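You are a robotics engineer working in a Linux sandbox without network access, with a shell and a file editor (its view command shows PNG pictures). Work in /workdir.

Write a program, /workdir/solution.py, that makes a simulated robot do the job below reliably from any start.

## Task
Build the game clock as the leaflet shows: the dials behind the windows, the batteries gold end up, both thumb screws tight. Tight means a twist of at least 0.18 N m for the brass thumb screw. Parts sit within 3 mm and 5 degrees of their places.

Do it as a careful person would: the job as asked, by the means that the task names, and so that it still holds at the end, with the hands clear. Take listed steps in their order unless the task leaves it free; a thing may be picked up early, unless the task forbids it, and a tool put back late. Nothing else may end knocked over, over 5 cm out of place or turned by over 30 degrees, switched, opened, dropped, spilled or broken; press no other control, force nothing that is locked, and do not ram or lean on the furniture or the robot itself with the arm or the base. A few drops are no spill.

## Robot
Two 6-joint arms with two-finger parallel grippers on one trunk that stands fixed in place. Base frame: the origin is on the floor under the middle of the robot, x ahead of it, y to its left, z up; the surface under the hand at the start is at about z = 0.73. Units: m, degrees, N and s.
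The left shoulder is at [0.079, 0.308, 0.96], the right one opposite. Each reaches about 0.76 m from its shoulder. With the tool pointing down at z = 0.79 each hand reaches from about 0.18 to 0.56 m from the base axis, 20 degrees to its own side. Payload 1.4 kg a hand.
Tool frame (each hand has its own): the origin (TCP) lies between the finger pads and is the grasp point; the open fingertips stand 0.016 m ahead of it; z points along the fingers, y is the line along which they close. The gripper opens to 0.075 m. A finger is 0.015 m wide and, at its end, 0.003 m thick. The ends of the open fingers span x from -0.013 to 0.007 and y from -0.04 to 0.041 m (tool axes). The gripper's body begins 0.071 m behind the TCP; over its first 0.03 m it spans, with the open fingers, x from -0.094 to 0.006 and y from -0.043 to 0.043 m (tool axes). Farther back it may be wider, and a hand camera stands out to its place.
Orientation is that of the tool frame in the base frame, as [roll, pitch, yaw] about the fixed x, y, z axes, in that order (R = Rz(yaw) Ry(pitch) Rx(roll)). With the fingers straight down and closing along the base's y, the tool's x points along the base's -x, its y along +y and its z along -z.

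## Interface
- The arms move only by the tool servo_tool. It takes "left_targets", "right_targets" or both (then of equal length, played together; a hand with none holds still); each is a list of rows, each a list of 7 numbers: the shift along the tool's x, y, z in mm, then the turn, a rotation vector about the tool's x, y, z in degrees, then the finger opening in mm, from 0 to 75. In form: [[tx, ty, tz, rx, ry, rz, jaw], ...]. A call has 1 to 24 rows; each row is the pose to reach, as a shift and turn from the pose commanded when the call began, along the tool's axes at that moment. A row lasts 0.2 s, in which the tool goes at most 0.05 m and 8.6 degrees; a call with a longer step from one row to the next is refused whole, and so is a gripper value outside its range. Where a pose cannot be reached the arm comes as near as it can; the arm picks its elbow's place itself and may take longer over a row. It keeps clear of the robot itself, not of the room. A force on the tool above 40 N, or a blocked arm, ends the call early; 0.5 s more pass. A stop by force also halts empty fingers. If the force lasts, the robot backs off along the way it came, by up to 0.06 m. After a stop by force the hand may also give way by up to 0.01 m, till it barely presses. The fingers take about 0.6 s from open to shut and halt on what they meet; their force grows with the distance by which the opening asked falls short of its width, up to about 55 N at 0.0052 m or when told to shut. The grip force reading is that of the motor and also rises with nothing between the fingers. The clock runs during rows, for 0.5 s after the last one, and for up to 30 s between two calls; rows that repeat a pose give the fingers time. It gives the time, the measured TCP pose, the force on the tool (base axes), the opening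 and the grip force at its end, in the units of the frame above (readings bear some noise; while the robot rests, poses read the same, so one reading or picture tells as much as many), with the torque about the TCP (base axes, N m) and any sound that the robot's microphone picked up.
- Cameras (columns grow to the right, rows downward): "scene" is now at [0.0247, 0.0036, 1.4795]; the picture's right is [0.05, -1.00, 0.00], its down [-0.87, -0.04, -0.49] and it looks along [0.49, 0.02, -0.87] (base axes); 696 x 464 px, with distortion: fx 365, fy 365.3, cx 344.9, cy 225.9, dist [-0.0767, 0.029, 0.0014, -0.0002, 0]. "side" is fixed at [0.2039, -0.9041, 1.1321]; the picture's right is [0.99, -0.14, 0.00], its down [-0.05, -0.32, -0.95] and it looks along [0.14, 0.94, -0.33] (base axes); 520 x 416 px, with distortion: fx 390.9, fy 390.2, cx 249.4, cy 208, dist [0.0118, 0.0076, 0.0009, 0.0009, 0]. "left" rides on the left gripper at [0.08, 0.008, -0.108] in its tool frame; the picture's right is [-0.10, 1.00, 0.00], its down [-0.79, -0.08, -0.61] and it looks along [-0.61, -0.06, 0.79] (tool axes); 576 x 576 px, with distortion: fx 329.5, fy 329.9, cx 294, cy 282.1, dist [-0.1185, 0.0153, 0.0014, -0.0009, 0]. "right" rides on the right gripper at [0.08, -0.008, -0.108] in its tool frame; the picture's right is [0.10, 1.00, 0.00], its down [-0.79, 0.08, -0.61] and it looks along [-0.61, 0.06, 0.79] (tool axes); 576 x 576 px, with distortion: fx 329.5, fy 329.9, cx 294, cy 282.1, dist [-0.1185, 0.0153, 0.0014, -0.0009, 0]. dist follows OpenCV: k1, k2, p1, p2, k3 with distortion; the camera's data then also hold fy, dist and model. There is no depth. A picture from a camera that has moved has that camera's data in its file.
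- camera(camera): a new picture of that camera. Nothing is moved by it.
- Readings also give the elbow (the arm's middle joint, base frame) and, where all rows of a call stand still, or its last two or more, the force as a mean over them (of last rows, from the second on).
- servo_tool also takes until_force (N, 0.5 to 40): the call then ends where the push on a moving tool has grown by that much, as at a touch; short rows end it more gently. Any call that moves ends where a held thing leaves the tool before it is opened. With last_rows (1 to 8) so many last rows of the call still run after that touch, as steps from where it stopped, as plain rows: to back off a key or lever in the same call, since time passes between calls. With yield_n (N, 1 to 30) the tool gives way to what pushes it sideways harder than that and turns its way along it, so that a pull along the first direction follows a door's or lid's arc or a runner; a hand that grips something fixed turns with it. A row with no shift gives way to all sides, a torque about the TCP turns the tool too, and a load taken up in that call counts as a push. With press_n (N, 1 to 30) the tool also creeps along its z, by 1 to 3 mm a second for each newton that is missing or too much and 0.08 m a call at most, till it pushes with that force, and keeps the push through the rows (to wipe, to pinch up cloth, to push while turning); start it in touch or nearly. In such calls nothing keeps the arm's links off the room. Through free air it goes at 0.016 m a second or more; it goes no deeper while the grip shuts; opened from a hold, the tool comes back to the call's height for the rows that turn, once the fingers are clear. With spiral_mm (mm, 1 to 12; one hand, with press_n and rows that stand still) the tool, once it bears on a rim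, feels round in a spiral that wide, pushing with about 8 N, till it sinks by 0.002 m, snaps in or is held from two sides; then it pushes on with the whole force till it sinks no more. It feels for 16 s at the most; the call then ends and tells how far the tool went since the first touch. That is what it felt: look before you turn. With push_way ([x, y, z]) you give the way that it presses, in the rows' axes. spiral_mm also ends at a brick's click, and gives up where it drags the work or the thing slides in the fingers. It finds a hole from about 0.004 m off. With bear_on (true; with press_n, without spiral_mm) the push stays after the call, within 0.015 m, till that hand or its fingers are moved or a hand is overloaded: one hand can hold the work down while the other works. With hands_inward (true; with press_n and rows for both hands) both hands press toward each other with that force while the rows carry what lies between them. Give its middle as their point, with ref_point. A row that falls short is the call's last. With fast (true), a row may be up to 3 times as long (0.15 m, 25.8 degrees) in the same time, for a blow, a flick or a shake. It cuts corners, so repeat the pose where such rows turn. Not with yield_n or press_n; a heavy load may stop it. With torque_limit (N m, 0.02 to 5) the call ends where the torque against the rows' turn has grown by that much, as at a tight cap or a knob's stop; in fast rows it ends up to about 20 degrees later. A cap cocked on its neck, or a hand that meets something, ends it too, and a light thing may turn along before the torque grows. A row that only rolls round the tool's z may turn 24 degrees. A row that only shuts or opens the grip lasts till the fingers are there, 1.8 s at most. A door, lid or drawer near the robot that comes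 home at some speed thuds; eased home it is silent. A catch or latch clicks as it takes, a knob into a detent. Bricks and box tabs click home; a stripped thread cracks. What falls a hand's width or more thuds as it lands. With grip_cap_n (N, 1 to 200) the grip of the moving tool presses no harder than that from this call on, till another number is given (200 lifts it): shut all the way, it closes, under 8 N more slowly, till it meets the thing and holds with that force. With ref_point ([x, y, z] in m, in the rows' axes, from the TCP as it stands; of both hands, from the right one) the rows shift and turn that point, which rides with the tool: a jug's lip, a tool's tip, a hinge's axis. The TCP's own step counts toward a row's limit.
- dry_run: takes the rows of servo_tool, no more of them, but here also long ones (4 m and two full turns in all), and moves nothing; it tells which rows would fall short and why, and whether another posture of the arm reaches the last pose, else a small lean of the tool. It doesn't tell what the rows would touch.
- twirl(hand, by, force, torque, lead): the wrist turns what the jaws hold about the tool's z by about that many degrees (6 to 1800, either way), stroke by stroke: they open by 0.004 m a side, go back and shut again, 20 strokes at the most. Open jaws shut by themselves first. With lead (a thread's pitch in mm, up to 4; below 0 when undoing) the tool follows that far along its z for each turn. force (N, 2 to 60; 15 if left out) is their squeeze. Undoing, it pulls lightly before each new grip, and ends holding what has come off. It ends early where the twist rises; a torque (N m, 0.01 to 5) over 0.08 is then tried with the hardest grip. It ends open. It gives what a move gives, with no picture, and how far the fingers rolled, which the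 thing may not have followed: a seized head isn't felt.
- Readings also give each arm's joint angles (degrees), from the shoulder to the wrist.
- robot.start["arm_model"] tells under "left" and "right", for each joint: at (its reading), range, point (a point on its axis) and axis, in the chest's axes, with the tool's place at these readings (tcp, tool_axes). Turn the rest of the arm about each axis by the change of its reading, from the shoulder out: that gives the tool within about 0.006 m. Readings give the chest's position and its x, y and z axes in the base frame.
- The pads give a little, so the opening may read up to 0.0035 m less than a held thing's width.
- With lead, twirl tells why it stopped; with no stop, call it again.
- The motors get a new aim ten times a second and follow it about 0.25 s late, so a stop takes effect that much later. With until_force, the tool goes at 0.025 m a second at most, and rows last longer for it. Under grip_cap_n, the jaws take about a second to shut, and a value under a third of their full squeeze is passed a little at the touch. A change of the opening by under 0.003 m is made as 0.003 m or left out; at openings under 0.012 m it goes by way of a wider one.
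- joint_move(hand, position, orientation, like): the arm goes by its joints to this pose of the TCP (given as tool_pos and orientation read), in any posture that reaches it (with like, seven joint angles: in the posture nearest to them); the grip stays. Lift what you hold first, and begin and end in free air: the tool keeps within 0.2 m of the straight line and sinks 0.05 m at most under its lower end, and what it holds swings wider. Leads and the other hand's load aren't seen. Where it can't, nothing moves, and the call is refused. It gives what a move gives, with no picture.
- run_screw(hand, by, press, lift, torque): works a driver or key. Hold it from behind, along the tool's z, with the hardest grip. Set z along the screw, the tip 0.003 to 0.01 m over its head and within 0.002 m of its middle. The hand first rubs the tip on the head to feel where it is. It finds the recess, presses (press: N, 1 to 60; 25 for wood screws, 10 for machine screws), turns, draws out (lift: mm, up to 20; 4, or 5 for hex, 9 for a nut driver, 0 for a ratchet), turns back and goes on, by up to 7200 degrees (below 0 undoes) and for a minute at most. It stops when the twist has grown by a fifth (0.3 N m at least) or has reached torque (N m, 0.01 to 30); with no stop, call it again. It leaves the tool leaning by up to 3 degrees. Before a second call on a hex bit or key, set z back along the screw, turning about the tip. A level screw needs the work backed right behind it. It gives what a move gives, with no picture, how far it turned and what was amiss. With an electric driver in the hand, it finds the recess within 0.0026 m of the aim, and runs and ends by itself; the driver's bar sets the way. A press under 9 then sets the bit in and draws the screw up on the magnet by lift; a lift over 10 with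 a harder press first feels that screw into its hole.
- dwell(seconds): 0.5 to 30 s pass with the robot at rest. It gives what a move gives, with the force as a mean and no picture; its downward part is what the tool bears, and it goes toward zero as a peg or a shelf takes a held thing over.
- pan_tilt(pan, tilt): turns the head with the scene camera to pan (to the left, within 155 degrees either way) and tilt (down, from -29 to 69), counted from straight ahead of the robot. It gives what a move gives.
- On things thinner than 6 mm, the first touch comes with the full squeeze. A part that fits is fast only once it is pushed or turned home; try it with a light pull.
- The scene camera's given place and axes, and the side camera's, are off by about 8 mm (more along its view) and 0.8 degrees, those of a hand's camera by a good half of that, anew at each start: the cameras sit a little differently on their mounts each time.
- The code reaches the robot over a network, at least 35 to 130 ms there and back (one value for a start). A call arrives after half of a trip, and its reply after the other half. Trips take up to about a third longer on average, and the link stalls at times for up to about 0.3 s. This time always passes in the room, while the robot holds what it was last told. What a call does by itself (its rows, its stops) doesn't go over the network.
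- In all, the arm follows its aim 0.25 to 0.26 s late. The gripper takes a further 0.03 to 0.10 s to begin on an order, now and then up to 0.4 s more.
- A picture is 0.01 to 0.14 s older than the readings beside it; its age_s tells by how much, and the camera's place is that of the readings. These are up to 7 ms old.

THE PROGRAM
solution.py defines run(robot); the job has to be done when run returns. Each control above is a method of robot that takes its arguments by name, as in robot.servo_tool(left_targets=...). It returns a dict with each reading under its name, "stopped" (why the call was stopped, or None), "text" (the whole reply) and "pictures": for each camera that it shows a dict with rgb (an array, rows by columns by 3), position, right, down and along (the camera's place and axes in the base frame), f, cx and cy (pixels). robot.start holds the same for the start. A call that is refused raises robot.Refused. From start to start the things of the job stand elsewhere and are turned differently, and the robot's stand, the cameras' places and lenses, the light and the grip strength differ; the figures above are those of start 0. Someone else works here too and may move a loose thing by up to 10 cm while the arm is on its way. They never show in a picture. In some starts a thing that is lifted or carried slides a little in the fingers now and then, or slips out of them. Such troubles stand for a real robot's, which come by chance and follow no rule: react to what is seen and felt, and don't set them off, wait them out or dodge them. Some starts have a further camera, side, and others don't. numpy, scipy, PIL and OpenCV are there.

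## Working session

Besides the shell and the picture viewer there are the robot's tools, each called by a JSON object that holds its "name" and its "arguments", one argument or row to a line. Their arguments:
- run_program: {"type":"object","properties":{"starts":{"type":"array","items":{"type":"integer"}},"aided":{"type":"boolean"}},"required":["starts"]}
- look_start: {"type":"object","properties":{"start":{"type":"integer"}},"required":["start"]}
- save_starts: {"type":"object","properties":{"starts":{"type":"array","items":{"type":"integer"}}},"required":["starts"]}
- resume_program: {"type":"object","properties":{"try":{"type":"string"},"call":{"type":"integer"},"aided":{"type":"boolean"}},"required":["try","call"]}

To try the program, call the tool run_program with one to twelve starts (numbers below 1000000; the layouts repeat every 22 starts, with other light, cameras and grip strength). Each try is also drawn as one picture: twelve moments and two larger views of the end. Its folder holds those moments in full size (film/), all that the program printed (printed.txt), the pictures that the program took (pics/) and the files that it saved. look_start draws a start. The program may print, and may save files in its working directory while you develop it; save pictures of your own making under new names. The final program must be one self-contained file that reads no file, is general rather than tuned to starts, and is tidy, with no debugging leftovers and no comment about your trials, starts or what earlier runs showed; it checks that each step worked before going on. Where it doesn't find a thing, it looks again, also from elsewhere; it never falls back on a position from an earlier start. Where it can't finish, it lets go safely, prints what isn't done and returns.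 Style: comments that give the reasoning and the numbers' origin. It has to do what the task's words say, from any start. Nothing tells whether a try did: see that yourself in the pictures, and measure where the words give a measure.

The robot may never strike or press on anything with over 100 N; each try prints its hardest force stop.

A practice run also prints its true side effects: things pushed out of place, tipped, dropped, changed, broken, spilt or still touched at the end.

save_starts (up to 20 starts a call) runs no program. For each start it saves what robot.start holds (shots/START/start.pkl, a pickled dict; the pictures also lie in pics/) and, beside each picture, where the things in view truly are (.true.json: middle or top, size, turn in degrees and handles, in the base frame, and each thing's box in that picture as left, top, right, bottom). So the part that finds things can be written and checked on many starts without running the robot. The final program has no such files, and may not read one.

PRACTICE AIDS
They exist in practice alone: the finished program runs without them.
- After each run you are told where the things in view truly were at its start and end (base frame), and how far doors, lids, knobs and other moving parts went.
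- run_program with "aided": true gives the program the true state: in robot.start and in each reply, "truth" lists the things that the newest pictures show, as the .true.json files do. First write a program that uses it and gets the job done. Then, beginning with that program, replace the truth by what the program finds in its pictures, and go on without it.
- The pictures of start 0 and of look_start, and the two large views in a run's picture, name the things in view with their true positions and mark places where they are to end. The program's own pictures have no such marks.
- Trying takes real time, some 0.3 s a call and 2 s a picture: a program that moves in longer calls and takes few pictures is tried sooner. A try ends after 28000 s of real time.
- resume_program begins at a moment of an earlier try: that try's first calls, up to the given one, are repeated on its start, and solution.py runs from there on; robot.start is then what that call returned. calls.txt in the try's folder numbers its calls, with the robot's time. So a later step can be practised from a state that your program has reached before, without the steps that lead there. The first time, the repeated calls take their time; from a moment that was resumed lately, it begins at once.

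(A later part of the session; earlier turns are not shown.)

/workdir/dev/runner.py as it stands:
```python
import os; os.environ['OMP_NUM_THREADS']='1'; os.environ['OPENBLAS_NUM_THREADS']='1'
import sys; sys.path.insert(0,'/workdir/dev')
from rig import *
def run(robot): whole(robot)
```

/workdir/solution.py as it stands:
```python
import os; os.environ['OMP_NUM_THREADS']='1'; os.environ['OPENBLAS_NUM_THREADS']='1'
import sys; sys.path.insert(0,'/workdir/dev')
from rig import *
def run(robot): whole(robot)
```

```bash
cd /workdir; cat src/70_grips.py src/75_planning.py
```

```text
# ------------------------------------------------------------------------ grips and seats

# Where each kind may be pinched: a point on it (mm), the line of closing, the width there (mm)
# and what speaks against that place. The later ones serve when a part has fallen over.
PINCHES = {
    "case": [((0, 0, 86), X, 12, 0), ((0, 33, 97), Y, 6, 1), ((0, -33, 97), Y, 6, 1)],
    "pane": [((x, 0, 79), Y, 3, abs(x) / 100) for x in (-74, -40, 0, 40, 74)],
    "movement": [((0, 10, 70.5), X, 13.8, 0), ((0, 10, 70.5), Y, 9.8, 0.3), ((0, 0, 54), Y, 29.6, 1),
                 ((-22, 0, 54), Y, 29.6, 1), ((22, 0, 54), Y, 29.6, 1), ((0, 0, 32), X, 64, 2)],
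    "battery": [((0, 0, 44), Y, 13.6, 0), ((0, 0, 25), Y, 13.6, 1)],
    "rocker": [((x, 0, z), line, width, abs(x) / 60) for x in (-36, -18, 18, 36)
               for z, line, width in ((5, Y, 12.2), (4, Z, 8))],
    "top": [((0, 0, 19), Y, 13, 0), ((0, 0, 19), X, 34, 0.3)],
    "black plunger": [((0, 0, 34), Y, 23.8, 0)],
    "white plunger": [((0, 0, 34), Y, 23.8, 0)],
    "screw": [((0, 0, 26), Y, 23.6, 0)],
}
PAD = 12 * MM  # the point of the tool's z, 4 mm behind the fingertips, that goes to a pinch
WIDE, NARROW = 16 * MM, 7 * MM  # how much wider than the part the fingers come and leave


class Grips:
    """All grips of a kind: the tool's pose on the part, the width, and a cost; and the pose and
    the opening with which the tool comes to it.

    The pane often stands too far out for fingers that are square to it. Fingers that come
    askew turn it, with its light holder, as they shut; 30 degrees would be out of place.
    """

    def __init__(self, kind):
        rows = []
        skews = np.array([0, -11, 11, -22, 22] if kind == "pane" else [0]) * DEG
        for point, line, width, cost in PINCHES[kind]:
            point, width = np.array(point) * MM, width * MM
            # A round part looks the same from the other side, so one side will do for it.
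            for y in (line,) if kind in ROUND else (line, -line):
                z = -Z if line is not Z else Y
                for tilt, back, skew in grid(np.arange(-18, 18) * 10 * DEG, np.array([0, 2.5]) * MM, skews):
                    T = pose(np.c_[np.cross(y, z), y, z] @ about(Y, tilt)) @ pose(p=-(PAD + back) * Z)
                    rows.append((shifted(T, point), width, cost + back / (5 * MM) + abs(skew) / (7 * DEG),
                                 pose(about(Z, skew), point) @ T, width + WIDE + 0.04 * abs(skew)))
        tool, width, cost, approach, opening = map(np.array, zip(*rows))
        free = np.min([nearest(apply(T, hand_points(w)), HAND_RADII, [(SHAPES[kind], np.eye(4))], 2 * MM)
                       for T, w in ((tool, width + NARROW), (approach, opening))], 0) > MM
        self.tool, self.width, self.cost, self.approach, self.opening = (
            a[free] for a in (tool, width, cost, approach, opening))


def workable(tools):
    """Grips that can come and go straight up: closing about level, fingers not level."""
    return (np.abs(tools[..., 2, 1]) < 0.4) & (tools[..., 2, 2] < -0.3)


class Seat:
    """A part's place in the case, and heights of its foot on the way there (mm): inside, where
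    it can only slide on down; mouth, where it meets the tight opening; over, clear of all."""

    def __init__(self, kind, x, y, z, inside, mouth, over):
        self.kind, self.local, self.thing = kind, pose(p=np.array([x, y, z]) * MM), None
        self.inside, self.mouth, self.over = ((height - z) * MM for height in (inside, mouth, over))
        self.poses = alike(kind, self.local)
        self.drop = self.cost = None
        self.twist = 0.0  # of a screw, as measured (N m)

    def misfit(self, case, thing):
        """How far a thing is from this seat: shift and turn in the case's axes."""
        return gap(self.local, like(self.kind, inv(case.pose()) @ thing.pose(), self.local))

    def prepare(self, grips, scene):
        """How far above the seat each grip has to let go, so that the fingers clear the scene."""
        tools = self.poses[:, None] @ grips.tool
        widths = np.broadcast_to(grips.width + NARROW, tools.shape[:2])
        self.drop = np.full(tools.shape[:2], np.inf)
        left = workable(tools) & (np.abs(tools[..., 2, 1]) < 0.01)
        for drop in np.linspace(0, self.inside, int(self.inside / (3 * MM)) + 2):
            points = apply(shifted(tools[left], drop * Z), hand_points(widths[left]))
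            free = nearest(points, HAND_RADII, scene, 3 * MM) > 2 * MM
            self.drop[left] = np.where(free, drop, np.inf)
            left[left] = ~free
        self.cost = self.drop / 0.03 + (angle_between(tools[..., :3, 2], -Z) / (45 * DEG)) ** 2


def seats(grips):
    """The leaflet's steps 2 to 6. Seen from the windows, -x is on the left."""
    steps = [Seat("pane", 0, -28, 12, 50, 104, 112),
             *both(lambda s: [Seat("movement", s * 43, -10, 16, 40, 74, 112)]),
             Seat("rocker", 0, 0, 92, 97.5, 102, 112),
             *both(lambda s: [Seat("battery", s * 43, 19.3, 46, 67, 74, 112)]),
             Seat("top", 0, 0, 98, 101, 104, 116),
             Seat("black plunger", -43, 0, 100, 108, 118.7, 134),
             Seat("white plunger", 43, 0, 100, 108, 118.7, 134),
             *both(lambda s: [Seat("screw", s * 95, 0, 101.5, 105, 110.4, 122)])]
    for i, seat in enumerate(steps):
        seat.prepare(grips[seat.kind], [(SHAPES["case"], np.eye(4))] + [(SHAPES[s.kind], s.local) for s in steps[:i]])
    return steps
# ------------------------------------------------------------------------------- planning
# Costs are sums of small numbers, 1 for a mild drawback; what can't be done costs infinity.

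RISE = 0.04  # how far the hand comes straight down on a part, and lifts it
STROKE_GAP = 10 * MM  # how much wider than a screw's head the fingers go back round it
STOPOVER = 4  # the cost of putting a part down to grip it anew
# The upright hand round the head of a screw that stands in the case, every 15 degrees of roll.
TWIRLS = pose(about(Z, np.arange(24) * 15 * DEG) @ FLANGE[:3, :3], 0.137 * Z)


def cheapest(costs):
    return np.unravel_index(np.argmin(costs), costs.shape)


class Move:
    """One carrying of a thing: the hand, its grip, and the thing's poses as they suit that grip.

    end: the number of the goal that it goes to, or None for a stopover.
    """

    def __init__(self, hand, grips, grip, start, goal, end):
        self.hand, self.grip, self.start, self.goal, self.end = hand, grip, start, goal, end
        self.tool, self.width = grips.tool[grip], grips.width[grip]
        self.approach, self.opening = grips.approach[grip], grips.opening[grip]


class Planner:
    """Chooses hands, grips and places. Its tables of costs run over (pose, hand, grip)."""

    def __init__(self, world, hands):
        self.world, self.hands = world, hands
        self.grips = {kind: Grips(kind) for kind in PINCHES}
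        self.seats = seats(self.grips)

    def strain(self, tools, low=0, high=RISE):
        """The cost of each hand's posture (last axis) on the straight way up from tool poses."""
        ends = np.array([shifted(tools, np.multiply.outer(rise, Z)) for rise in (low, high)])
        costs = []
        for hand in self.hands:
            q = solve(hand.arm.base, ends) - hand.arm.errors[0]
            spare = room(q).min(0)
            cost = 1.5 * np.clip(1 - spare / (20 * DEG), 0, 1) ** 2
            cost += np.clip(np.abs(q[0, ..., 4]) / (40 * DEG) - 1, 0, 2)
            costs.append(np.where(spare > 4 * DEG, cost, np.inf))
        # The wrist has to stay off the slab that the arms stand on.
        wrist = apply(ends[0], inv(FLANGE)[:3, 3])
        slab = np.where((wrist[..., 0] < 0.21) & (wrist[..., 2] < 0.96), np.inf, 0)
        return np.stack(costs, -1) + slab[..., None]

    def stances(self, tools, width, scene, low=0, high=RISE, cost=0, usable=workable):
        """The costs of tools (pose, grip) that are open so wide, among the things of a scene."""
        low, width, cost = (np.broadcast_to(a, tools.shape[:2]) for a in (low, width, cost))
        cost = cost + 3 * np.abs(tools[..., 2, 1])
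        costs = np.full((*tools.shape[:2], 2), np.inf)
        some = usable(tools) & np.isfinite(cost)
        costs[some] = cost[some, None] + self.strain(tools[some], low[some], high)
        for hand, table in zip(self.hands, np.moveaxis(costs, -1, 0)):
            for share in (0, 0.5, 1):
                some = np.isfinite(table)
                if some.any():
                    rise = low[some] + share * (high - low[some])
                    q = hand.arm.angles(shifted(tools[some], np.outer(rise, Z)))
                    clear = hand.clearance(q, width[some], scene=scene, cap=0.012, alone=True)
                    table[some] += np.where(clear > 3 * MM, 0.7 * (1 - clear / 0.012) ** 2, np.inf)
        return np.swapaxes(costs, 1, 2)

    def picks(self, thing, T, ghosts=(), gone=()):
        """The poses that are like T, and the costs of the grips on a thing that lies so.

        ghosts: (shape, pose) of what will be there by then. gone: things that will not.
        """
        world, grips, poses = self.world, self.grips[thing.kind], alike(thing.kind, T)
        tools = poses[:, None] @ grips.approach
        cost = np.zeros(tools.shape[:2])
        for failure in thing.failures:
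            cost += 3 * (norm(tools - failure).sum(-1) < 0.8)
        inside = [(t.shape, T @ t.local) for t in world.children(thing)]
        costs = self.stances(tools, grips.opening, world.obstacles(thing, *gone) + inside + list(ghosts), cost=cost)
        if thing.kind == "pane" and thing.parent:
            # The holder needs room to turn with the pane.
            v, g = np.nonzero(np.isfinite(costs).any(1) & (grips.opening > grips.width + WIDE + MM))
            turned = tools[v, g] @ inv(poses[v] @ grips.tool[g]) @ thing.parent.pose()
            points = self.outline("pane holder", turned)
            scene = world.obstacles(thing.parent, *gone) + list(ghosts)
            tight = nearest(points, np.zeros(points.shape[1]), scene, 0.01) < 3 * MM
            costs[v[tight], :, g[tight]] += 20
        return poses, costs

    def holding(self, thing):
        """The same for a thing that is in a hand: only the grip that it has is possible."""
        grips = self.grips[thing.kind]
        off = gap(inv(thing.local), grips.tool)
        costs = np.full((1, 2, len(off)), np.inf)
        costs[0, self.world.arms.index(thing.parent),
              np.argmin(norm(off[:, :3]) + 0.05 * norm(off[:, 3:]) + 1e-4 * grips.cost)] = 0
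        return thing.pose()[None], costs

    def puts(self, thing, seat, T):
        """The same for a seat, with the case at pose T."""
        grips, poses = self.grips[seat.kind], T @ seat.poses
        scene = self.world.obstacles(self.world.case, thing)
        return poses, self.stances(poses[:, None] @ grips.tool, grips.width + NARROW, scene,
                                   seat.drop, seat.over, seat.cost)

    def places(self, yaws):
        """Poses on a 2 cm grid on the table, where it is known and within reach."""
        ground, every = self.world.ground, np.s_[::2, ::2]
        fine = (ground.inside > 0.02) & (ground.apart > 0) & (ground.reach < 0.56) & (ground.reach > 0.18)
        spots = pose(p=ground.points.reshape(*ground.SIZE, 3)[every][fine[every]])
        return (spots[:, None] @ pose(about(Z, np.arange(yaws) * 2 * np.pi / yaws))).reshape(-1, 4, 4)

    def outline(self, kind, poses):
        body = SHAPES[kind].body
        return apply(poses, body[::len(body) // 120 + 1])

    def elbow_room(self, kind, poses, scene, cap):
        """How far a kind at these poses stays from other things, the unknown and the table's edge."""
        ground, points = self.world.ground, self.outline(kind, poses)
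        known = np.minimum(ground.at(ground.inside, points) + 0.01, ground.at(ground.apart, points) + 0.02)
        return np.minimum(known.min(1), nearest(points, np.zeros(points.shape[1]), scene, cap))

    def stopovers(self, thing, scene):
        """Poses on the table in which a thing could be left: the poses, rough costs of the
        grips there, and a fee for each."""
        kind, grips, found = thing.kind, self.grips[thing.kind], []
        for n, rest in enumerate(RESTING[kind]):
            upright = kind in ROUND and abs(rest[2, 2]) > 0.99
            places = self.world.rng.permutation(self.places(1 if upright else 12))[:1500]
            free = self.elbow_room(kind, places @ rest, scene, 0.05)
            order = np.argsort(-free, kind="stable")[:120 if n else 400]
            order = order[free[order] > 0.015]
            tools = alike(kind, rest)[:, None] @ grips.tool
            some = workable(tools)
            widths = np.broadcast_to(grips.opening, some.shape)[some]
            some[some] = (apply(tools[some], hand_points(widths))[..., 2] - HAND_RADII).min(1) > 0
            costs = np.full((len(grips.tool), len(order), 2), np.inf)
            np.minimum.at(costs, np.nonzero(some)[1], self.strain(places[order] @ tools[some][:, None]))
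            found.append((places[order] @ rest, np.moveaxis(costs, 0, -1),
                          STOPOVER + (n > 0) + 30 * (0.05 - free[order])))
        return map(np.concatenate, zip(*found))

    def plan(self, thing, goals, puts, ghosts=(), aside=False):
        """The cost of bringing a thing to one of the goals, and the next Move on that way.

        aside: that move has to be to a stopover, clear of the ghosts (things still to come).
        """
        grips = self.grips[thing.kind]
        starts, picks = self.holding(thing) if thing.root() else self.picks(thing, thing.pose())
        take, onward = picks.min(0) + grips.cost, puts.min(0)

        def move(goals, puts, final):
            end, h, g = cheapest(take + puts)
            return Move(self.hands[h], grips, g, starts[picks[:, h, g].argmin()], goals[end], end if final else None)

        best = np.inf if aside else (take + onward).min(), move(goals, puts, True)
        # The pane could not be taken up again from the table.
        if best[0] < STOPOVER + 2 or thing.kind == "pane" and not aside:
            return best
        poses, rough, fees = self.stopovers(thing, self.world.obstacles(thing) + list(ghosts))
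        if not len(poses):
            return best
        # What the rest of the way costs with each grip, and from each stopover.
        for _ in range(3):
            rest = fees + (rough + grips.cost + onward).min((1, 2))
            onward = np.minimum(onward, (rough + rest[:, None, None]).min(0))
        total = (take + rough).min((1, 2)) + rest
        for i in np.argsort(total)[:12]:
            if total[i] < best[0] - 0.5:
                stops, there = self.picks(thing, poses[i], ghosts)
                cost = (take + there).min() + fees[i] + (there + grips.cost + onward).min()
                if cost < best[0]:
                    best = cost, move(stops, there, False)
        return best

    def topple(self, thing):
        """The like for a rocker on its side, which no grip can lay flat. It is let go leaning
        50 degrees, and falls by itself from 33 degrees on."""
        grips, scene = self.grips["rocker"], self.world.obstacles(thing)
        starts, picks = self.holding(thing) if thing.root() else self.picks(thing, thing.pose())
        take = picks.min(0) + grips.cost
        places = self.world.rng.permutation(self.places(12))[:1500]
        places = places[np.argsort(-self.elbow_room("rocker", places, scene, 0.06), kind="stable")[:60]]
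        goals = np.concatenate([alike("rocker", T @ shifted(resting("rocker", (40, 0)), 4 * MM * Z)) for T in places])
        costs = take + self.stances(goals[:, None] @ grips.tool, grips.width + NARROW, scene, 3 * MM,
                                    cost=take.min(0), usable=lambda tools: tools[..., 2, 2] < -0.5)
        end, h, g = cheapest(costs)
        return costs.min(), Move(self.hands[h], grips, g, starts[picks[:, h, g].argmin()], goals[end], None)

    def twirls(self, sites, seat):
        """The cost of turning a screw with the case at these sites, as (site, roll, hand); the
        wrist needs 30 degrees to either side of that roll."""
        costs = self.strain(sites[:, None] @ pose(p=seat.local[:3, 3] * (1, 1, 0)) @ TWIRLS, -0.01, 0.03)
        return np.max([np.roll(costs, k, 1) for k in range(-2, 3)], 0)

    def stroke(self, screw):
        """The best way to turn a screw that stands in the case: the hand, its grip, and the
        screw's poses (in the case) from the beginning of a stroke to its end."""
        grips, case = self.grips["screw"], self.world.case
        poses = pose(about(Z, -np.arange(24) * 15 * DEG), screw.local[:3, 3])
        costs = self.stances(case.pose() @ poses[:, None] @ grips.tool, grips.width + STROKE_GAP,
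                             self.world.obstacles(screw), -3 * MM, 0.025, 3 * grips.cost)
        costs += (angle_between(grips.tool[:, :3, 2], -Z) / (20 * DEG)) ** 2
        # From 30 to 150 degrees a stroke; short strokes take long.
        lengths = range(3, 12)
        runs = np.array([np.mean([np.roll(costs, -k, 0) for k in range(n)], 0) + 10 / (n - 1) for n in lengths])
        n, first, h, g = cheapest(runs)
        if not np.isfinite(runs.min()):
            raise Trouble("no hand can get at a screw to turn it", case)
        return self.hands[h], grips.tool[g], np.roll(poses, -first, 0)[:lengths[n]]

    def site(self, case, todo, loose):
        """Where the case is best put for the seats still to do, of which the first must be
        possible there. Returns that pose and the loose parts in the way; None if it stays."""
        world, ground = self.world, self.world.ground
        sites = np.concatenate([case.pose()[None], self.places(24)])
        cost = sum(np.minimum(self.twirls(sites, seat).min((1, 2)), 12) for seat in self.seats[-2:])
        order = np.r_[0, 1 + np.argsort(cost[1:] + world.rng.uniform(0, 6, len(sites) - 1))[:4000]]
        sites, cost = sites[order], cost[order]
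        fixed = world.obstacles(case, *[t for t in loose if t.kind != "pane"])
        fee = np.where(self.elbow_room("case", sites, fixed, 0.02) > 0.012, 2.0, np.inf)
        points = self.outline("case", sites)
        cost += 20 * np.maximum(0.1 - ground.at(ground.free, points).min(1), 0)
        # A part close beside the case is hard to get at, and one closer still has to go first.
        apart = np.array([nearest(points, np.zeros(points.shape[1]), [(t.shape, t.pose())], 0.15) for t in loose])
        fee += np.where(apart < 0.02, STOPOVER + 1, np.maximum(1.5 - 25 * apart, 0)).sum(0)
        fee[0] = 0
        order = np.r_[0, 1 + np.argsort((cost + fee)[1:] + world.rng.uniform(0, 4, len(sites) - 1))[:250]]
        sites, cost, apart = sites[order], (cost + fee)[order], apart[:, order]

        order = [seat.kind for seat in todo]

        def take(thing, ghosts=(), gone=()):
            return (self.picks(thing, thing.pose(), ghosts, gone)[1].min(0) + self.grips[thing.kind].cost).T

        def in_turn(thing, ghosts=()):
            """The costs of a part's grips once the parts before it are gone."""
            before = [t for t in loose if t.kind in order[:order.index(thing.kind)]]
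            return take(thing, ghosts, [case] + before)

        def way(there, takes, detour):
            return np.minimum((there + takes).min((-1, -2)), there.min((-1, -2)) + takes.min() + detour)

        def effort(takes, sites=slice(None)):
            total = 0
            for n, (seat, g, there) in enumerate(works):
                ways = [way(there[sites], takes[t][g], np.inf if t.kind == "pane" else STOPOVER + 3)
                        for t in takes if t.kind == seat.kind]
                total += np.minimum(np.mean(ways or [0], 0), 14 if n else 1000)
            return total

        works = []
        for seat in todo:
            some = np.arange(len(seat.poses)) % (1 + (seat.kind in ROUND)) == 0
            v, g = np.nonzero(np.isfinite(seat.cost) & some[:, None])
            tools = sites[:, None] @ seat.poses[v] @ self.grips[seat.kind].tool[g]
            works.append((seat, g, self.strain(tools, seat.drop[v, g], seat.over) + seat.cost[v, g, None]))
        takes = {thing: in_turn(thing) for thing in loose if thing.kind in order}
        cost[1:] += way(self.strain(sites[1:, None] @ self.grips["case"].tool), take(case), STOPOVER + 3)
        # The best few are checked with the case standing there, in the way of the fingers.
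        best, hopes = (np.inf, 0, []), cost + effort(takes)
        for i in np.argsort(hopes)[:10]:
            if hopes[i] >= best[0]:
                break
            near = {t: d[i] for t, d in zip(loose, apart) if d[i] < 0.15 and t in takes}
            blockers = [t for t in near if near[t] < 0.02 and i]
            barred = {t: in_turn(t, [(case.shape, sites[i])]) for t in near if t not in blockers}
            total = cost[i] + effort(takes | barred, i) + sum(take(t).min() for t in blockers)
            if total < best[0]:
                best = total, i, blockers
        self.dev = best[0], hopes.min(), hopes[0]  # DEV
        return (sites[best[1]], best[2]) if best[1] else None
```

```bash
cd /workdir; cat src/80_handling.py
```

```text
# ------------------------------------------------------------------------------- handling

# Weights in N, from how far the arm sags under them.
WEIGHTS = {"case": 7.0, "top": 1.0, "movement": 0.6, "pane": 0.5}


class Carry:
    """Carries out one Move: takes the thing up, and sets it down or into its seat."""

    def __init__(self, world, move, thing):
        self.world, self.move, self.thing, self.hand, self.arm = world, move, thing, move.hand, move.hand.arm

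    def pads(self):
        return self.arm.tool() @ pose(p=PAD * Z)

    def shown(self, thing):
        return thing in self.world.things and thing.seen == self.world.pictures

    def grip(self, rise=0.0):
        return shifted(like(self.thing.kind, self.thing.pose(), self.move.start) @ self.move.approach, rise * Z)

    def approach(self):
        """Comes down on the thing in stages. Each picture shows whether it is still there, and
        the nearer ones where it is to a fraction of a millimetre."""
        hand, thing = self.hand, self.thing
        hand.grip(self.move.opening)
        planned, sightings = self.grip(), []
        for stage in range(3):
            if stage == 0:
                high = hand.raised(self.arm.angles(self.grip(RISE)), 0.07)
                if hand.clearance(high[None])[0] < 0.01:
                    continue
                hand.travel(high)
            elif stage == 1:
                hand.travel(self.arm.angles(self.grip(RISE)))
            else:
                hand.glide(self.grip(0.012))
            belief = thing.belief
            hand.look()
            # The pane hardly shows edge on, but its holder does.
            sightings.append(stage > 0 and (self.shown(thing) or self.shown(thing.parent)))
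            change = gap(planned, self.grip())
            say("  look", stage, self.shown(thing), thing.hidden, change)  # DEV
            if thing not in self.world.things or thing.belief < belief:
                raise Trouble(f"the {thing.kind} is not where it was", thing)
            if norm(change[:3]) > 8 * MM or norm(change[3:]) > 8 * DEG:
                raise Trouble(f"the {thing.kind} lies otherwise than it seemed")
        if not any(sightings):
            raise Trouble(f"the {thing.kind} can't be made out from above it", thing)

    def pick(self):
        world, hand, thing, move = self.world, self.hand, self.thing, self.move
        self.approach()
        # The joints stick, so the hand lands a millimetre or two off; by much more if it meets
        # something. Across the fingers there is the most room for that.
        bias = np.zeros(6)
        for tolerance in (1.8 * MM, 2.2 * MM, 2.6 * MM, 3.2 * MM):
            hand.glide(self.grip() @ nudge(bias), 3 * MM, free=False)
            miss = gap(self.grip(), self.arm.tool())
            say("  miss", miss)  # DEV
            if norm(miss[:3] * (1, 0.6, 1)) < tolerance:
                break
            hand.glide(self.grip(0.012))
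            bias[:3] -= 0.6 * np.clip(miss[:3], -3 * MM, 3 * MM)
        else:
            raise Trouble(f"the hand does not get down to the {thing.kind}", thing)
        hand.grip(0)
        say("  width %.1f of %.1f, %.0f N" % (self.arm.width / MM, move.width / MM, hand.reply[self.arm.name + "_grip_force"]))  # DEV
        # The pads give by up to 3.5 mm.
        if not max(move.width - 4 * MM, move.width / 3) < self.arm.width < move.width + 2.5 * MM:
            hand.grip(move.opening)
            world.unsettle(thing, spread((3, 3, 0.1), (0.1, 0.1, 5)))
            raise Trouble(f"the fingers did not close on the {thing.kind} as they should", thing)
        # The pads centre the thing and turn it flat to them; along them it stays as it was.
        pads, ideal = self.pads(), self.arm.tool() @ inv(move.tool)
        stood = like(thing.kind, thing.pose(), move.start)
        off = gap(pads, stood @ move.approach @ inv(move.tool) @ inv(ideal) @ pads) * (1, 0, 1, 0, 1, 0)
        held = pads @ nudge(off) @ inv(pads) @ ideal
        if thing.kind == "pane":
            world.sought.discard("pane")
            world.reset(thing.parent, held @ inv(stood) @ thing.parent.pose(), spread((3, 3, 0.2), (0.2, 0.2, 3)))
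        world.reset(thing, held, spread((1, 0.3, 1), (0.7, 1.5, 0.7)), self.arm, pads)
        thing.play = world.doubt(thing, spread((3, 0.1, 3), (0.3, 7, 0.3)), pads)
        hand.span = self.arm.width
        self.weigh(sum(WEIGHTS.get(t.kind, 0.2) for t in [thing] + world.children(thing)))
        hand.glide(shifted(self.arm.tool(), RISE * Z), 4 * MM)
        self.check_hold()

    def weigh(self, load):
        """The links bend unseen under a load, by about 0.4 degrees under the case."""
        self.world.moved(self.arm, abs(load - self.hand.load) * 8 * DEG)
        self.hand.load = load

    def check_hold(self):
        """Looks at the thing in the fingers, where it may have slid. Tells whether it showed."""
        if self.hand.lost_hold():
            raise Trouble(f"the {self.thing.kind} slipped out of the fingers")
        self.world.unsettle(self.thing, spread((0.4, 0.03, 0.4), (0.05, 0.5, 0.05)), self.pads())
        before = self.thing.local  # DEV
        self.hand.look()
        say("  hold", self.shown(self.thing), self.thing.hidden, "case", self.shown(self.world.case), gap(before, self.thing.local))  # DEV
        return self.shown(self.thing)

    def aim(self, T):
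        """The tool's pose that brings the thing to pose T."""
        return T @ inv(like(self.thing.kind, self.thing.local, inv(self.move.tool)))

    def let_go(self, parent, rise):
        hand = self.hand
        self.weigh(0)
        self.world.attach(self.thing, parent)
        hand.grip(self.move.width + NARROW)
        # A finger that lies under the thing has to be drawn out lengthwise.
        tool = self.arm.tool()
        hand.glide(shifted(tool, rise * (Z if workable(tool) else -tool[:3, 2])), 4 * MM, free=False)

    def put(self):
        """Sets the thing down on the table, and opens only when the table bears it."""
        world, hand, thing, goal = self.world, self.hand, self.thing, self.move.goal
        hand.travel(self.arm.angles(self.aim(shifted(goal, RISE * Z))))
        self.check_hold()
        others = world.obstacles()
        if nearest(apply(goal, thing.shape.body)[None], np.zeros(len(thing.shape.body)), others, 0.01)[0] < 2 * MM:
            raise Trouble(f"the place for the {thing.kind} is no longer free")
        hand.glide(self.aim(shifted(goal, 0.01 * Z)))
        hand.glide(self.aim(shifted(goal, -3 * MM * Z)), 2 * MM, free=False)
        if hand.load > 1:
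            self.weigh(0)
            hand.glide(self.aim(shifted(goal, -3 * MM * Z)), free=False)
        say("  down", gap(self.aim(goal), self.arm.tool()))  # DEV
        if thing.pose()[2, 3] > goal[2, 3] + 7 * MM:
            raise Trouble(f"something is under the {thing.kind}")
        self.let_go(None, RISE)
        world.reset(thing, goal, spread((3, 3, 0.2), (0.3, 0.3, 4)))
        thing.failures.clear()
        if not workable(self.arm.tool()):
            world.forget(thing)
        hand.look()
        say("  put", self.shown(thing), gap(goal, thing.pose()))  # DEV

    def insert(self, seat):
        """Puts the thing into its seat, and lets go once it is in."""
        world, hand, thing, case = self.world, self.hand, self.thing, self.world.case
        local, drop = seat.poses[self.move.end], seat.drop[self.move.end, self.move.grip]

        def aim(height, aside=np.zeros(3)):
            return self.aim(case.pose() @ shifted(local @ pose(about(Z, aside[2])), (*aside[:2], height)))

        sightings, planned = [], aim(0)
        for stage in range(2):
            if stage:
                hand.glide(aim(seat.mouth + 5 * MM))
            else:
                hand.travel(self.arm.angles(aim(seat.over + 8 * MM * (seat.kind != "pane"))))
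            belief = case.belief
            self.check_hold()
            sightings.append(self.shown(case) or not stage and self.peek(aim(seat.over + 0.015)))
            if case.belief < belief or stage and not any(sightings):
                raise Trouble("the case is not where it was", case)
            change = gap(planned, aim(0))
            if norm(change[:3]) > 12 * MM or norm(change[3:]) > 8 * DEG:
                raise Trouble(f"the case has moved, or the {thing.kind} in the fingers")
            if not stage and norm(seat.misfit(case, thing)[:2]) > 3 * MM:
                hand.travel(self.arm.angles(aim(seat.over)))
        self.peck(seat, aim, drop)
        self.let_go(case, seat.over - drop)
        world.reset(thing, case.pose() @ seat.local, spread((0.5, 0.5, 1), 0.7), case)
        thing.play, seat.thing = world.doubt(thing, spread((3, 3, 5), 5)), thing

    def peek(self, hover):
        """Looks past a thing that hides the case, from one side or the other. Tells if it showed."""
        case = self.world.case
        asides = self.arm.angles(shifted(hover, np.outer((0.06, -0.06, 0.04, -0.04), case.pose()[:3, 1])))
        for q in asides[room(asides) > 2 * DEG][:3]:
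            if self.hand.route(self.arm.q, q, self.hand.burden()):
                self.hand.travel(q)
                self.check_hold()
                if self.shown(case):
                    return True
        return False

    def peck(self, seat, aim, drop):
        """Works the thing down to the height at which it may be let go.

        Each stroke aims 8 mm past where the thing was held up, which presses with about 3 N.
        If it does not get on, it is lifted and tried again: where it landed tells how to aim
        better, and after a few tries the aim wanders outward, in case the pictures misled.
        """
        hand, level, stalls, bias = self.hand, seat.mouth, 0, np.zeros(3)
        way, reach = [], 8 * MM
        for count in range(40):
            wander = max(stalls - 3, 0) ** 0.5 * np.array(
                [0.5 * MM * np.cos(2.4 * stalls), 0.5 * MM * np.sin(2.4 * stalls), 0.15 * DEG * np.sin(stalls)])
            start = aim(level + 4 * MM, wander + bias) if stalls else self.arm.tool()
            way.append(hand.straight(start, aim(max(level - reach, drop - 3 * MM), wander + bias), 2.5 * MM))
            hand.follow(np.vstack(way), free=False)
            now = seat.misfit(self.world.case, self.thing)
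            say("  peck", count, "mouth %.1f drop %.1f" % (seat.mouth / MM, drop / MM), now)  # DEV
            if hand.lost_hold():
                break
            if now[2] < drop + 1.5 * MM or stalls >= 2 and now[2] < seat.inside:
                return
            if now[2] < level - 3.5 * MM:
                # It has gone in, so this is where the opening is.
                way, reach, level, stalls = [], 16 * MM, now[2], 0
                bias[:2] += wander[:2]
                continue
            bias[:2] -= 0.4 * np.clip(now[:2] - wander[:2], -3 * MM, 3 * MM)
            if stalls % 4 == 1:
                self.check_hold()
            way, reach, level, stalls = [], 8 * MM, seat.misfit(self.world.case, self.thing)[2], stalls + 1
            way.append(hand.straight(self.arm.tool(), shifted(self.arm.tool(), 5 * MM * Z)))
        hand.glide(shifted(self.arm.tool(), (seat.over - now[2]) * Z), free=False)
        raise Trouble(f"the {self.thing.kind} does not go in", self.world.case)


class Twirl:
    """Runs a thumb screw down with the fingers, stroke by stroke, and tightens it."""
    PITCH, TRAVEL = 1.0 * MM, 6.3 * MM  # from where it stands on its thread, to the top's face
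    NEEDED, AIM = 0.18, 0.25  # N m; the readings scatter by 0.04

    def __init__(self, world, seat, hand, tool, poses):
        self.world, self.seat, self.screw, self.hand, self.arm = world, seat, seat.thing, hand, hand.arm
        # 2 mm deeper than a pinch, so that the pads cover the whole rim.
        self.tool, self.first, self.span = shifted(tool, -2 * MM * Z), poses[0, :3, :3], (len(poses) - 1) * 15 * DEG
        self.opening = 23.6 * MM + STROKE_GAP
        self.idle = [0.07]  # torques read while the screw ran freely: mostly the wrist's own friction

    def aim(self, angle, rise=0.0):
        """The tool's pose so far into a stroke. The screw turns clockwise, seen from above."""
        foot = (*self.seat.local[:2, 3], self.screw.local[2, 3] + rise)
        return self.world.case.pose() @ pose(about(Z, -np.asarray(angle)) @ self.first, foot) @ self.tool

    def roll(self, start, end, rise=0.0, **options):
        angles = np.linspace(start, end, int(abs(end - start) / (6.5 * DEG)) + 2)[1:]
        self.hand.follow(self.arm.angles(self.aim(angles, rise)), free=self.hand.jaw > 0, **options)
        return self.hand.reply[self.arm.name + "_ft_torque"][2]

    def look(self):
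        case, belief = self.world.case, self.world.case.belief
        before = case.pose()
        self.world.unsettle(case, spread((0.4, 0.4, 0), (0, 0, 0.2)))
        self.hand.look()
        say("  screw", self.screw.seen == self.world.pictures, case.seen == self.world.pictures, self.seat.misfit(case, self.screw))  # DEV
        if case.belief < belief or norm(gap(before, case.pose())[:3]) > 0.01:
            raise Trouble("the case is not where it was", case)

    def firm_up(self):
        """Turns on in steps of 3 degrees, reading the twist. Returns what it surely reached."""
        twists = [0, 0]
        for angle in np.arange(3 * DEG, min(self.span, 45 * DEG), 3 * DEG):
            twists.append(self.roll(angle - 3 * DEG, angle) - np.median(self.idle))
            if min(twists[-2:]) > self.AIM:
                break
        say("  twists", np.round(twists, 2), np.median(self.idle))  # DEV
        return np.minimum(twists[1:], twists[:-1]).max(), angle

    def run(self):
        hand, seat, screw = self.hand, self.seat, self.screw
        hand.grip(self.opening)
        hand.travel(self.arm.angles(self.aim(0, 0.025)))
        self.look()
        hand.glide(self.aim(0, 0.012))
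        self.look()
        hand.glide(self.aim(0), 3 * MM, free=False)
        lowest, turned, firm = seat.local[2, 3] - self.TRAVEL, 0, 0
        # Half as many turns again as it takes.
        while turned < 1.5 * 2 * np.pi * self.TRAVEL / self.PITCH and firm < 4:
            hand.grip(0)
            if self.arm.width < 19 * MM:
                hand.grip(self.opening)
                raise Trouble("the fingers missed a screw's head", screw)
            if firm:
                twist, angle = self.firm_up()
                seat.twist = max(seat.twist, twist)
                firm = 4 if twist > self.AIM else firm + 1 if twist > 0.1 else 0
            else:
                try:
                    torque, angle = self.roll(0, self.span, -MM, torque_limit=0.2), self.span
                    firm = int(torque > np.median(self.idle) + 0.12)
                    self.idle += [torque] * (not firm)
                except Stopped as stop:
                    say("  ", stop)  # DEV
                    firm, angle = 1, norm(gap(self.aim(0), self.arm.tool())[3:])
            screw.local[2, 3] = max(screw.local[2, 3] - self.PITCH * angle / (2 * np.pi), lowest)
            hand.grip(self.opening)
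            if firm < 4:
                self.roll(angle, 0)
            if firm or (turned + angle) // (2 * np.pi) > turned // (2 * np.pi):
                self.world.unsettle(screw, spread((0, 0, 1), 0))
                self.look()
            turned += angle
        say("  turned %.0f" % (turned / DEG))  # DEV
        hand.glide(shifted(self.arm.tool(), 0.025 * Z), 4 * MM, free=False)
        self.look()
        if seat.twist < self.NEEDED:
            raise Trouble("a screw does not get tight", screw)
```

```bash
cd /workdir; cat src/85_job.py; cat dev/rig.py; cat build.py
```

```text
# ------------------------------------------------------------------------------------ job

class Builder:
    """Goes through the leaflet, one move at a time, and picks itself up when one goes wrong."""
    PATIENCE = 12  # moves, good or bad, that one step of the leaflet may take

    def __init__(self, robot):
        self.world = World(robot.start)
        self.hands = [Hand(robot, self.world, arm) for arm in self.world.arms]
        self.scout, self.planner = Scout(self.world, self.hands), Planner(self.world, self.hands)
        self.seats = self.planner.seats
        self.active = self.hands[0]  # the hand that moved last
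        self.site = None  # where the case is to go, and the parts that are in the way there
        self.placed = False  # the case stands where it can be worked on
        self.closed = 0  # the number of seats that are shut in, the top's included

    def use(self, hand):
        """Gives the table to one hand."""
        self.active = next(other for other in self.hands if other is not hand)
        self.active.park()
        self.active = hand
        return hand

    def todo(self):
        return [seat for seat in self.seats[self.closed:] if seat.thing is None]

    def loose(self):
        seated = [seat.thing for seat in self.seats]
        return [t for t in self.world.things if t.kind in PINCHES and t.kind != "case" and t not in seated]

    # -- finding things

    def missing(self, seats):
        """The kinds of which fewer have been seen twice than these seats need."""
        kinds = [seat.kind for seat in seats]
        known = [t.kind for t in self.loose() if (t.parent if t.kind == "pane" and not t.root() else t).belief > 1]
        cases = [self.world.case] if self.world.case else self.world.named("case")
        return {kind for kind in kinds if known.count(kind) < kinds.count(kind)} | \
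            (set() if any(case.belief > 1 for case in cases) else {"case"})

    def survey(self):
        """Looks over the table with both hands in turn, until all parts are known and a further
        picture would add less than about 250 square cm."""
        for hand in self.hands:
            hand.grip(0)
            hand.look()
        gains = [np.inf]
        for turns in range(10):
            hand = self.use(self.hands[turns % 2])
            gains += [self.scout.sweep(hand) for _ in range(4)]
            if turns and not self.missing(self.seats) and max(gains[-5], gains[-1]) < 45:
                break

    def nearest_hand(self, point):
        return min(self.hands, key=lambda hand: norm(hand.arm.base[:3, 3] - point)
                   - 0.1 * (hand is self.active) + (hand.held() is not None))

    def inspect(self, thing, **options):
        """Looks at a thing from elsewhere, with the hand that is nearer. Tells if it showed."""
        return self.scout.inspect(self.use(self.nearest_hand(thing.middle())), thing, **options)

    def seek(self, seats):
        """Looks for what these seats lack: first again at what was seen but once, then over the
        table, beginning where it has been forgotten. Tells whether all is found."""
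        for thing in list(self.world.children(None)):
            if thing.belief == 1 and thing in self.world.things and thing.kind in self.missing(seats):
                self.inspect(thing)
        for turns in range(6):
            if not self.missing(seats):
                break
            if turns == 2:
                self.scout.covered[:] = 0
            hand = self.use(self.hands[(self.hands.index(self.active) + (turns > 0)) % 2])
            for _ in range(3):
                if self.missing(seats):
                    self.scout.sweep(hand)
        return not self.missing(seats)

    def find(self, seats):
        if not self.seek(seats):
            raise Trouble("not found: " + ", ".join(self.missing(seats)))

    def choose_case(self):
        """Settles which thing is the case, and makes sure which side its windows are on."""
        self.find([])
        case = self.world.named("case")[0]
        for _ in range(4):
            if case.facing < 3 and case in self.world.things:
                self.inspect(case)
        say("facing %.1f" % case.facing)  # DEV
        if case not in self.world.things or case.facing < 1:
            raise Trouble("the case's windows can't be made out")
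        self.world.case = case

    # -- moving things

    def carry(self, thing, plan, seat=None):
        """Makes the next move of a plan (cost, Move). Tells whether that reached the goal."""
        cost, move = plan
        if not np.isfinite(cost):
            raise Trouble(f"there is no way to bring the {thing.kind} to its place", thing)
        say(thing.kind, move.hand.arm.name, "cost %.1f" % cost, move.end, "tilt %.0f/%.0f" % tuple(angle_between(np.array([move.start @ move.tool, move.goal @ move.tool])[:, :3, 2], -Z) / DEG), "skew %.0f" % (norm(gap(move.tool, move.approach)[3:]) / DEG), "t", move.hand.reply["time_s"])  # DEV
        self.use(move.hand)
        carry = Carry(self.world, move, thing)
        if not thing.root():
            try:
                carry.pick()
            except Trouble:
                thing.failures.append(move.start @ move.approach)
                raise
        if seat and move.end is not None:
            carry.insert(seat)
        else:
            carry.put()
        return move.end is not None

    def set_down(self, thing):
        """Puts what a hand holds on the table, wherever there is room."""
        anywhere = np.zeros((1, 2, len(self.planner.grips[thing.kind].tool)))
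        self.carry(thing, self.planner.plan(thing, thing.pose()[None], anywhere, aside=True))

    def choose_site(self):
        """The case mostly stands too far out for the hands to work in it."""
        self.seek(self.todo())
        self.site = self.planner.site(self.world.case, self.todo(), self.loose())
        self.placed = self.site is None
        say("site", self.site and (np.round(self.site[0][:2, 3], 3), round(np.arctan2(self.site[0][1, 0], self.site[0][0, 0]) / DEG), [t.kind for t in self.site[1]]), np.round(self.planner.dev, 1))  # DEV

    def move_case(self):
        """Makes one move toward that. After trouble, the site is chosen anew."""
        case, planner, (site, blockers) = self.world.case, self.planner, self.site
        self.site = None
        if blockers:
            thing = blockers[0]
            seat = next(seat for seat in self.seats if seat.kind == thing.kind)
            if thing in self.world.things:
                self.carry(thing, planner.plan(thing, *planner.puts(thing, seat, site), [(case.shape, site)], True))
            self.site = site, blockers[1:]
        else:
            self.placed = self.carry(case, planner.plan(case, *planner.picks(case, site)))
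            self.site = None if self.placed else (site, [])

    def install(self, seat):
        """Makes one move toward filling a seat."""
        self.find([seat])
        things = [t for t in self.loose() if t.kind == seat.kind]
        things = [t for t in things if t.root()] or things
        plans = [self.planner.topple(t) if t.kind == "rocker" and abs(t.pose()[2, 2]) < 0.5 else
                 self.planner.plan(t, *self.planner.puts(t, seat, self.world.case.pose())) for t in things]
        best = np.argmin([plan[0] + 3 * (t.belief < 2) for t, plan in zip(things, plans)])
        if not np.isfinite(plans[best][0]):
            # It may be the case's place that stands in the way.
            self.placed = self.closed > 0
        if self.carry(things[best], plans[best], seat):
            self.confirm(seat)

    def confirm(self, seat):
        """Looks whether a part sits in its seat; if not, it is a loose part again."""
        world, thing = self.world, seat.thing
        self.active.look()
        if thing.seen < world.pictures and not thing.hidden:
            self.inspect(thing, distance=0.17)
        off = seat.misfit(world.case, thing)
        say("  seated", thing.seen == world.pictures, thing.hidden, thing.belief, off)  # DEV
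        # Along the line of sight a picture is good to about 3 mm.
        if thing.belief <= 0 or norm(off[:2]) > 3 * MM or off[2] > 4 * MM or norm(off[3:]) > 5 * DEG:
            seat.thing = None
            world.attach(thing, None)
            raise Trouble(f"the {thing.kind} is not in its seat", thing)
        if all(other.kind != seat.kind for other in self.todo()):
            world.sought.discard(seat.kind)
            for spare in [t for t in self.loose() if t.kind == seat.kind]:
                world.forget(spare)
        if seat.kind == "top":
            self.close_case(seat)

    def close_case(self, seat):
        """From here on the case and its top are one thing, and nothing inside shows."""
        world, case = self.world, self.world.case
        for thing in world.children(case):
            world.forget(thing)
        case.kind, case.shape = "closed case", SHAPES["closed case"]
        world.sought = world.sought - {"case"} | {"closed case"}
        self.closed = self.seats.index(seat) + 1

    def tighten(self, seat):
        hand, tool, poses = self.planner.stroke(seat.thing)
        say("twirl", hand.arm.name, "tilt %.0f" % (angle_between(tool[:3, 2], -Z) / DEG), "stroke", 15 * len(poses) - 15, "t", hand.reply["time_s"])  # DEV
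        Twirl(self.world, seat, self.use(hand), tool, poses).run()

    # -- when something goes wrong

    def recover(self, trouble):
        """Backs off, and finds out where things are now."""
        world, hand, suspect = self.world, self.active, trouble.thing
        if hand.lost_hold():
            suspect, hand.load = hand.held(), 0
            print(f"The {suspect.kind} was dropped.")
            self.scout.forget(suspect.middle(), 0.25)
            if suspect is world.case:
                world.reset(suspect, pose(suspect.pose()[:3, :3], (*suspect.pose()[:2, 3], TABLE)), spread(10, 3))
                suspect.belief = 1
            else:
                world.forget(suspect)
        if hand.arm.tool()[2, 3] < TABLE + 0.2:
            hand.rise(0.07)
        if suspect is not None and not suspect.root():
            self.scout.forget(suspect.middle(), 0.15)
            if suspect.kind == "pane" and suspect in world.things:
                suspect = suspect.parent
            for _ in range(2):
                if suspect not in world.things or self.inspect(suspect):
                    break
            else:
                suspect.belief = min(suspect.belief, 1) - 1
                if suspect.parent is None and suspect is not world.case:
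                    world.forget(suspect)

    # -- the whole job

    def next_step(self):
        """The name of the first step that is still to do, and a function that makes one move of it."""
        world = self.world
        for seat in self.seats[self.closed:]:
            if seat.thing and seat.thing.belief <= 0:
                print(f"The {seat.kind} has come out again.")
                world.forget(seat.thing)
                world.sought.add(seat.kind)
                seat.thing = None
        if world.case is None:
            return "finding the case", self.choose_case
        todo, held = self.todo(), self.active.held()
        if held and not (self.placed and todo and held.kind == todo[0].kind):
            return f"putting down the {held.kind}", lambda: self.set_down(held)
        if world.case.belief < 2:
            return "finding the case", lambda: self.find([])
        if not self.placed:
            return ("moving the case", self.move_case) if self.site else ("choosing its place", self.choose_site)
        if todo:
            return f"the {todo[0].kind} (part {self.seats.index(todo[0]) + 1})", lambda: self.install(todo[0])
        for seat in self.seats[-2:]:
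            if seat.twist < Twirl.NEEDED:
                return f"tightening screw {self.seats.index(seat) - 8}", lambda: self.tighten(seat)
        return None, None

    def build(self):
        tries = {}
        while (step := self.next_step())[0]:
            name, move = step
            tries[name] = tries.get(name, 0) + 1
            if tries[name] > self.PATIENCE:
                print(f"Giving up on {name}.")
                return
            self.mark(name)  # DEV
            self.attempt(move)

    def attempt(self, move):
        """Makes a move; after trouble it recovers, and from trouble in that as well."""
        for _ in range(3):
            try:
                return move()
            except Trouble as trouble:
                print(f"Trouble: {trouble}.")
                move = lambda trouble=trouble: self.recover(trouble)

    def finish(self):
        """Puts down what is held, takes the hands clear and says how things stand."""
        for hand in self.hands:
            if hand.held():
                self.attempt(lambda: self.set_down(hand.held()))
        for hand in sorted(self.hands, key=lambda hand: hand is not self.active):
            self.active = hand
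            self.attempt(hand.park)
        undone = [f"the {seat.kind} is not in" for seat in self.todo()]
        undone += ["a screw is not tight" for seat in self.seats[-2:] if seat.thing and seat.twist < Twirl.NEEDED]
        twists = " and ".join(f"{seat.twist:.2f}" for seat in self.seats[-2:])
        print("Not done: " + "; ".join(undone) if undone else f"The clock is built; its screws took {twists} N m.")

    def mark(self, *a):  # DEV
        pass  # DEV


def run(robot):
    builder = Builder(robot)
    builder.attempt(builder.survey)
    builder.build()
    builder.finish()
"""development wrapper: logs everything for replay, saves checkpoints for resume_program"""
import sys,pickle,time,cv2,numpy as np,traceback,glob,os
sys.path.insert(0,'/workdir/dev')
import sol
from sol import *
np.set_printoptions(precision=2,suppress=True,linewidth=200)
LOG=open('rec.pkl','wb')
def rec(*a): pickle.dump(a,LOG);LOG.flush()
def hlog(self,what,*a):
    if what=='read': rec('read',{k:v for k,v in a[0].items() if k!='pictures'})
    elif what=='look':
        p=dict(a[0]);p['rgb']=cv2.imencode('.png',p['rgb'])[1];rec('look',self.arm.name,p,[x.side.copy() for x in self.world.arms],pickle.dumps((self.world.arms,self.world.things,self.world.P[:72+6*26,:72+6*26].astype(float),self.world.pictures,self.world.case,self.world.sought)))
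    else: rec(what,self.arm.name,*a)
Hand.log=hlog
class Counted:
    def __init__(s,robot,n=0): s.robot,s.n,s.start,s.Refused=robot,n,robot.start,robot.Refused
    def __getattr__(s,k):
        def f(**kw):
            s.n+=1;return getattr(s.robot,k)(**kw)
        return f
def checkpoint(b,name):
    r=b.hands[0].robot
    for h in b.hands: h.robot=None;h.reply={k:v for k,v in h.reply.items() if k!='pictures'}
    pickle.dump((b,r.n),open('c%d.pkl'%r.n,'wb'));print('== %s | call %d look %d t %.0f cpu %.0f'%(name,r.n,b.world.pictures,b.active.reply['time_s'],time.process_time()))
    for h in b.hands: h.robot=r
Builder.mark=checkpoint
def restore(robot,path):
    b,n=pickle.load(open(path,'rb'));r=Counted(robot,n) if robot else None
    for h in b.hands: h.robot=r
    for t in b.world.things: t.shape=SHAPES[t.kind]
    if not hasattr(b,'placed'): b.placed=b.world.case is not None and b.site is None
    old=b.seats;b.planner=Planner(b.world,b.hands);b.seats=b.planner.seats
    for s,o in zip(b.seats,old): s.thing,s.twist=o.thing,o.twist
    return b
def begin(robot):
    rec('start',robot.start)
    return Builder(Counted(robot))
def inventory(b):
    for t in b.world.things:
        T=t.pose();print('  ',t.kind,t.belief,np.round(t.middle()*1000),'yaw %.0f tilt %.0f'%(np.arctan2(T[1,0],T[0,0])/DEG,angle_between(T[:3,2],Z)/DEG))
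def quiet(f):
    def g(*a):
        out=sys.stdout;sys.stdout=open('log.txt','w',buffering=1)
        try: f(*a)
        except Exception: traceback.print_exc(file=sys.stdout);print('CRASH')
        sys.stdout=out;L=open('log.txt').read().splitlines();T={}
        for l in L:
            if l.startswith(('Trouble','Giving','The ','CRASH')): T[l[:90]]=T.get(l[:90],0)+1
        print(' | '.join('%dx %s'%(n,l.replace('Trouble: ','')) for l,n in T.items())[:600])
    return g
@quiet
def whole(robot):
    b=begin(robot);b.attempt(b.survey);inventory(b);b.build();b.finish();checkpoint(b,'end')
@quiet
def onward(robot,path):
    b=restore(robot,path);b.build();b.finish();checkpoint(b,'end')
import glob,sys,re
final=len(sys.argv)>1 and sys.argv[1]=='final'
parts=[]
for f in sorted(glob.glob('/workdir/src/*.py')):
    s=open(f).read()
    if final: s=''.join(l for l in s.splitlines(True) if not l.rstrip().endswith('# DEV'))
    parts.append(s.strip('\n')+'\n')
s=re.sub(r'\n{4,}','\n\n\n','\n\n'.join(parts))
if final: open('/workdir/solution.py','w').write(s)
else: open('/workdir/dev/sol.py','w').write(s)
```

```bash
cd /workdir; python build.py; cp dev/runner.py solution.py; df -h /workdir | tail -1; du -sh runs; free -m
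```

```text
/dev/vda        252G  5.0G   77G   7% /
3.0G	runs
               total        used        free      shared  buff/cache   available
Mem:            3984         335        3533          13         343        3649
Swap:              0           0           0
```

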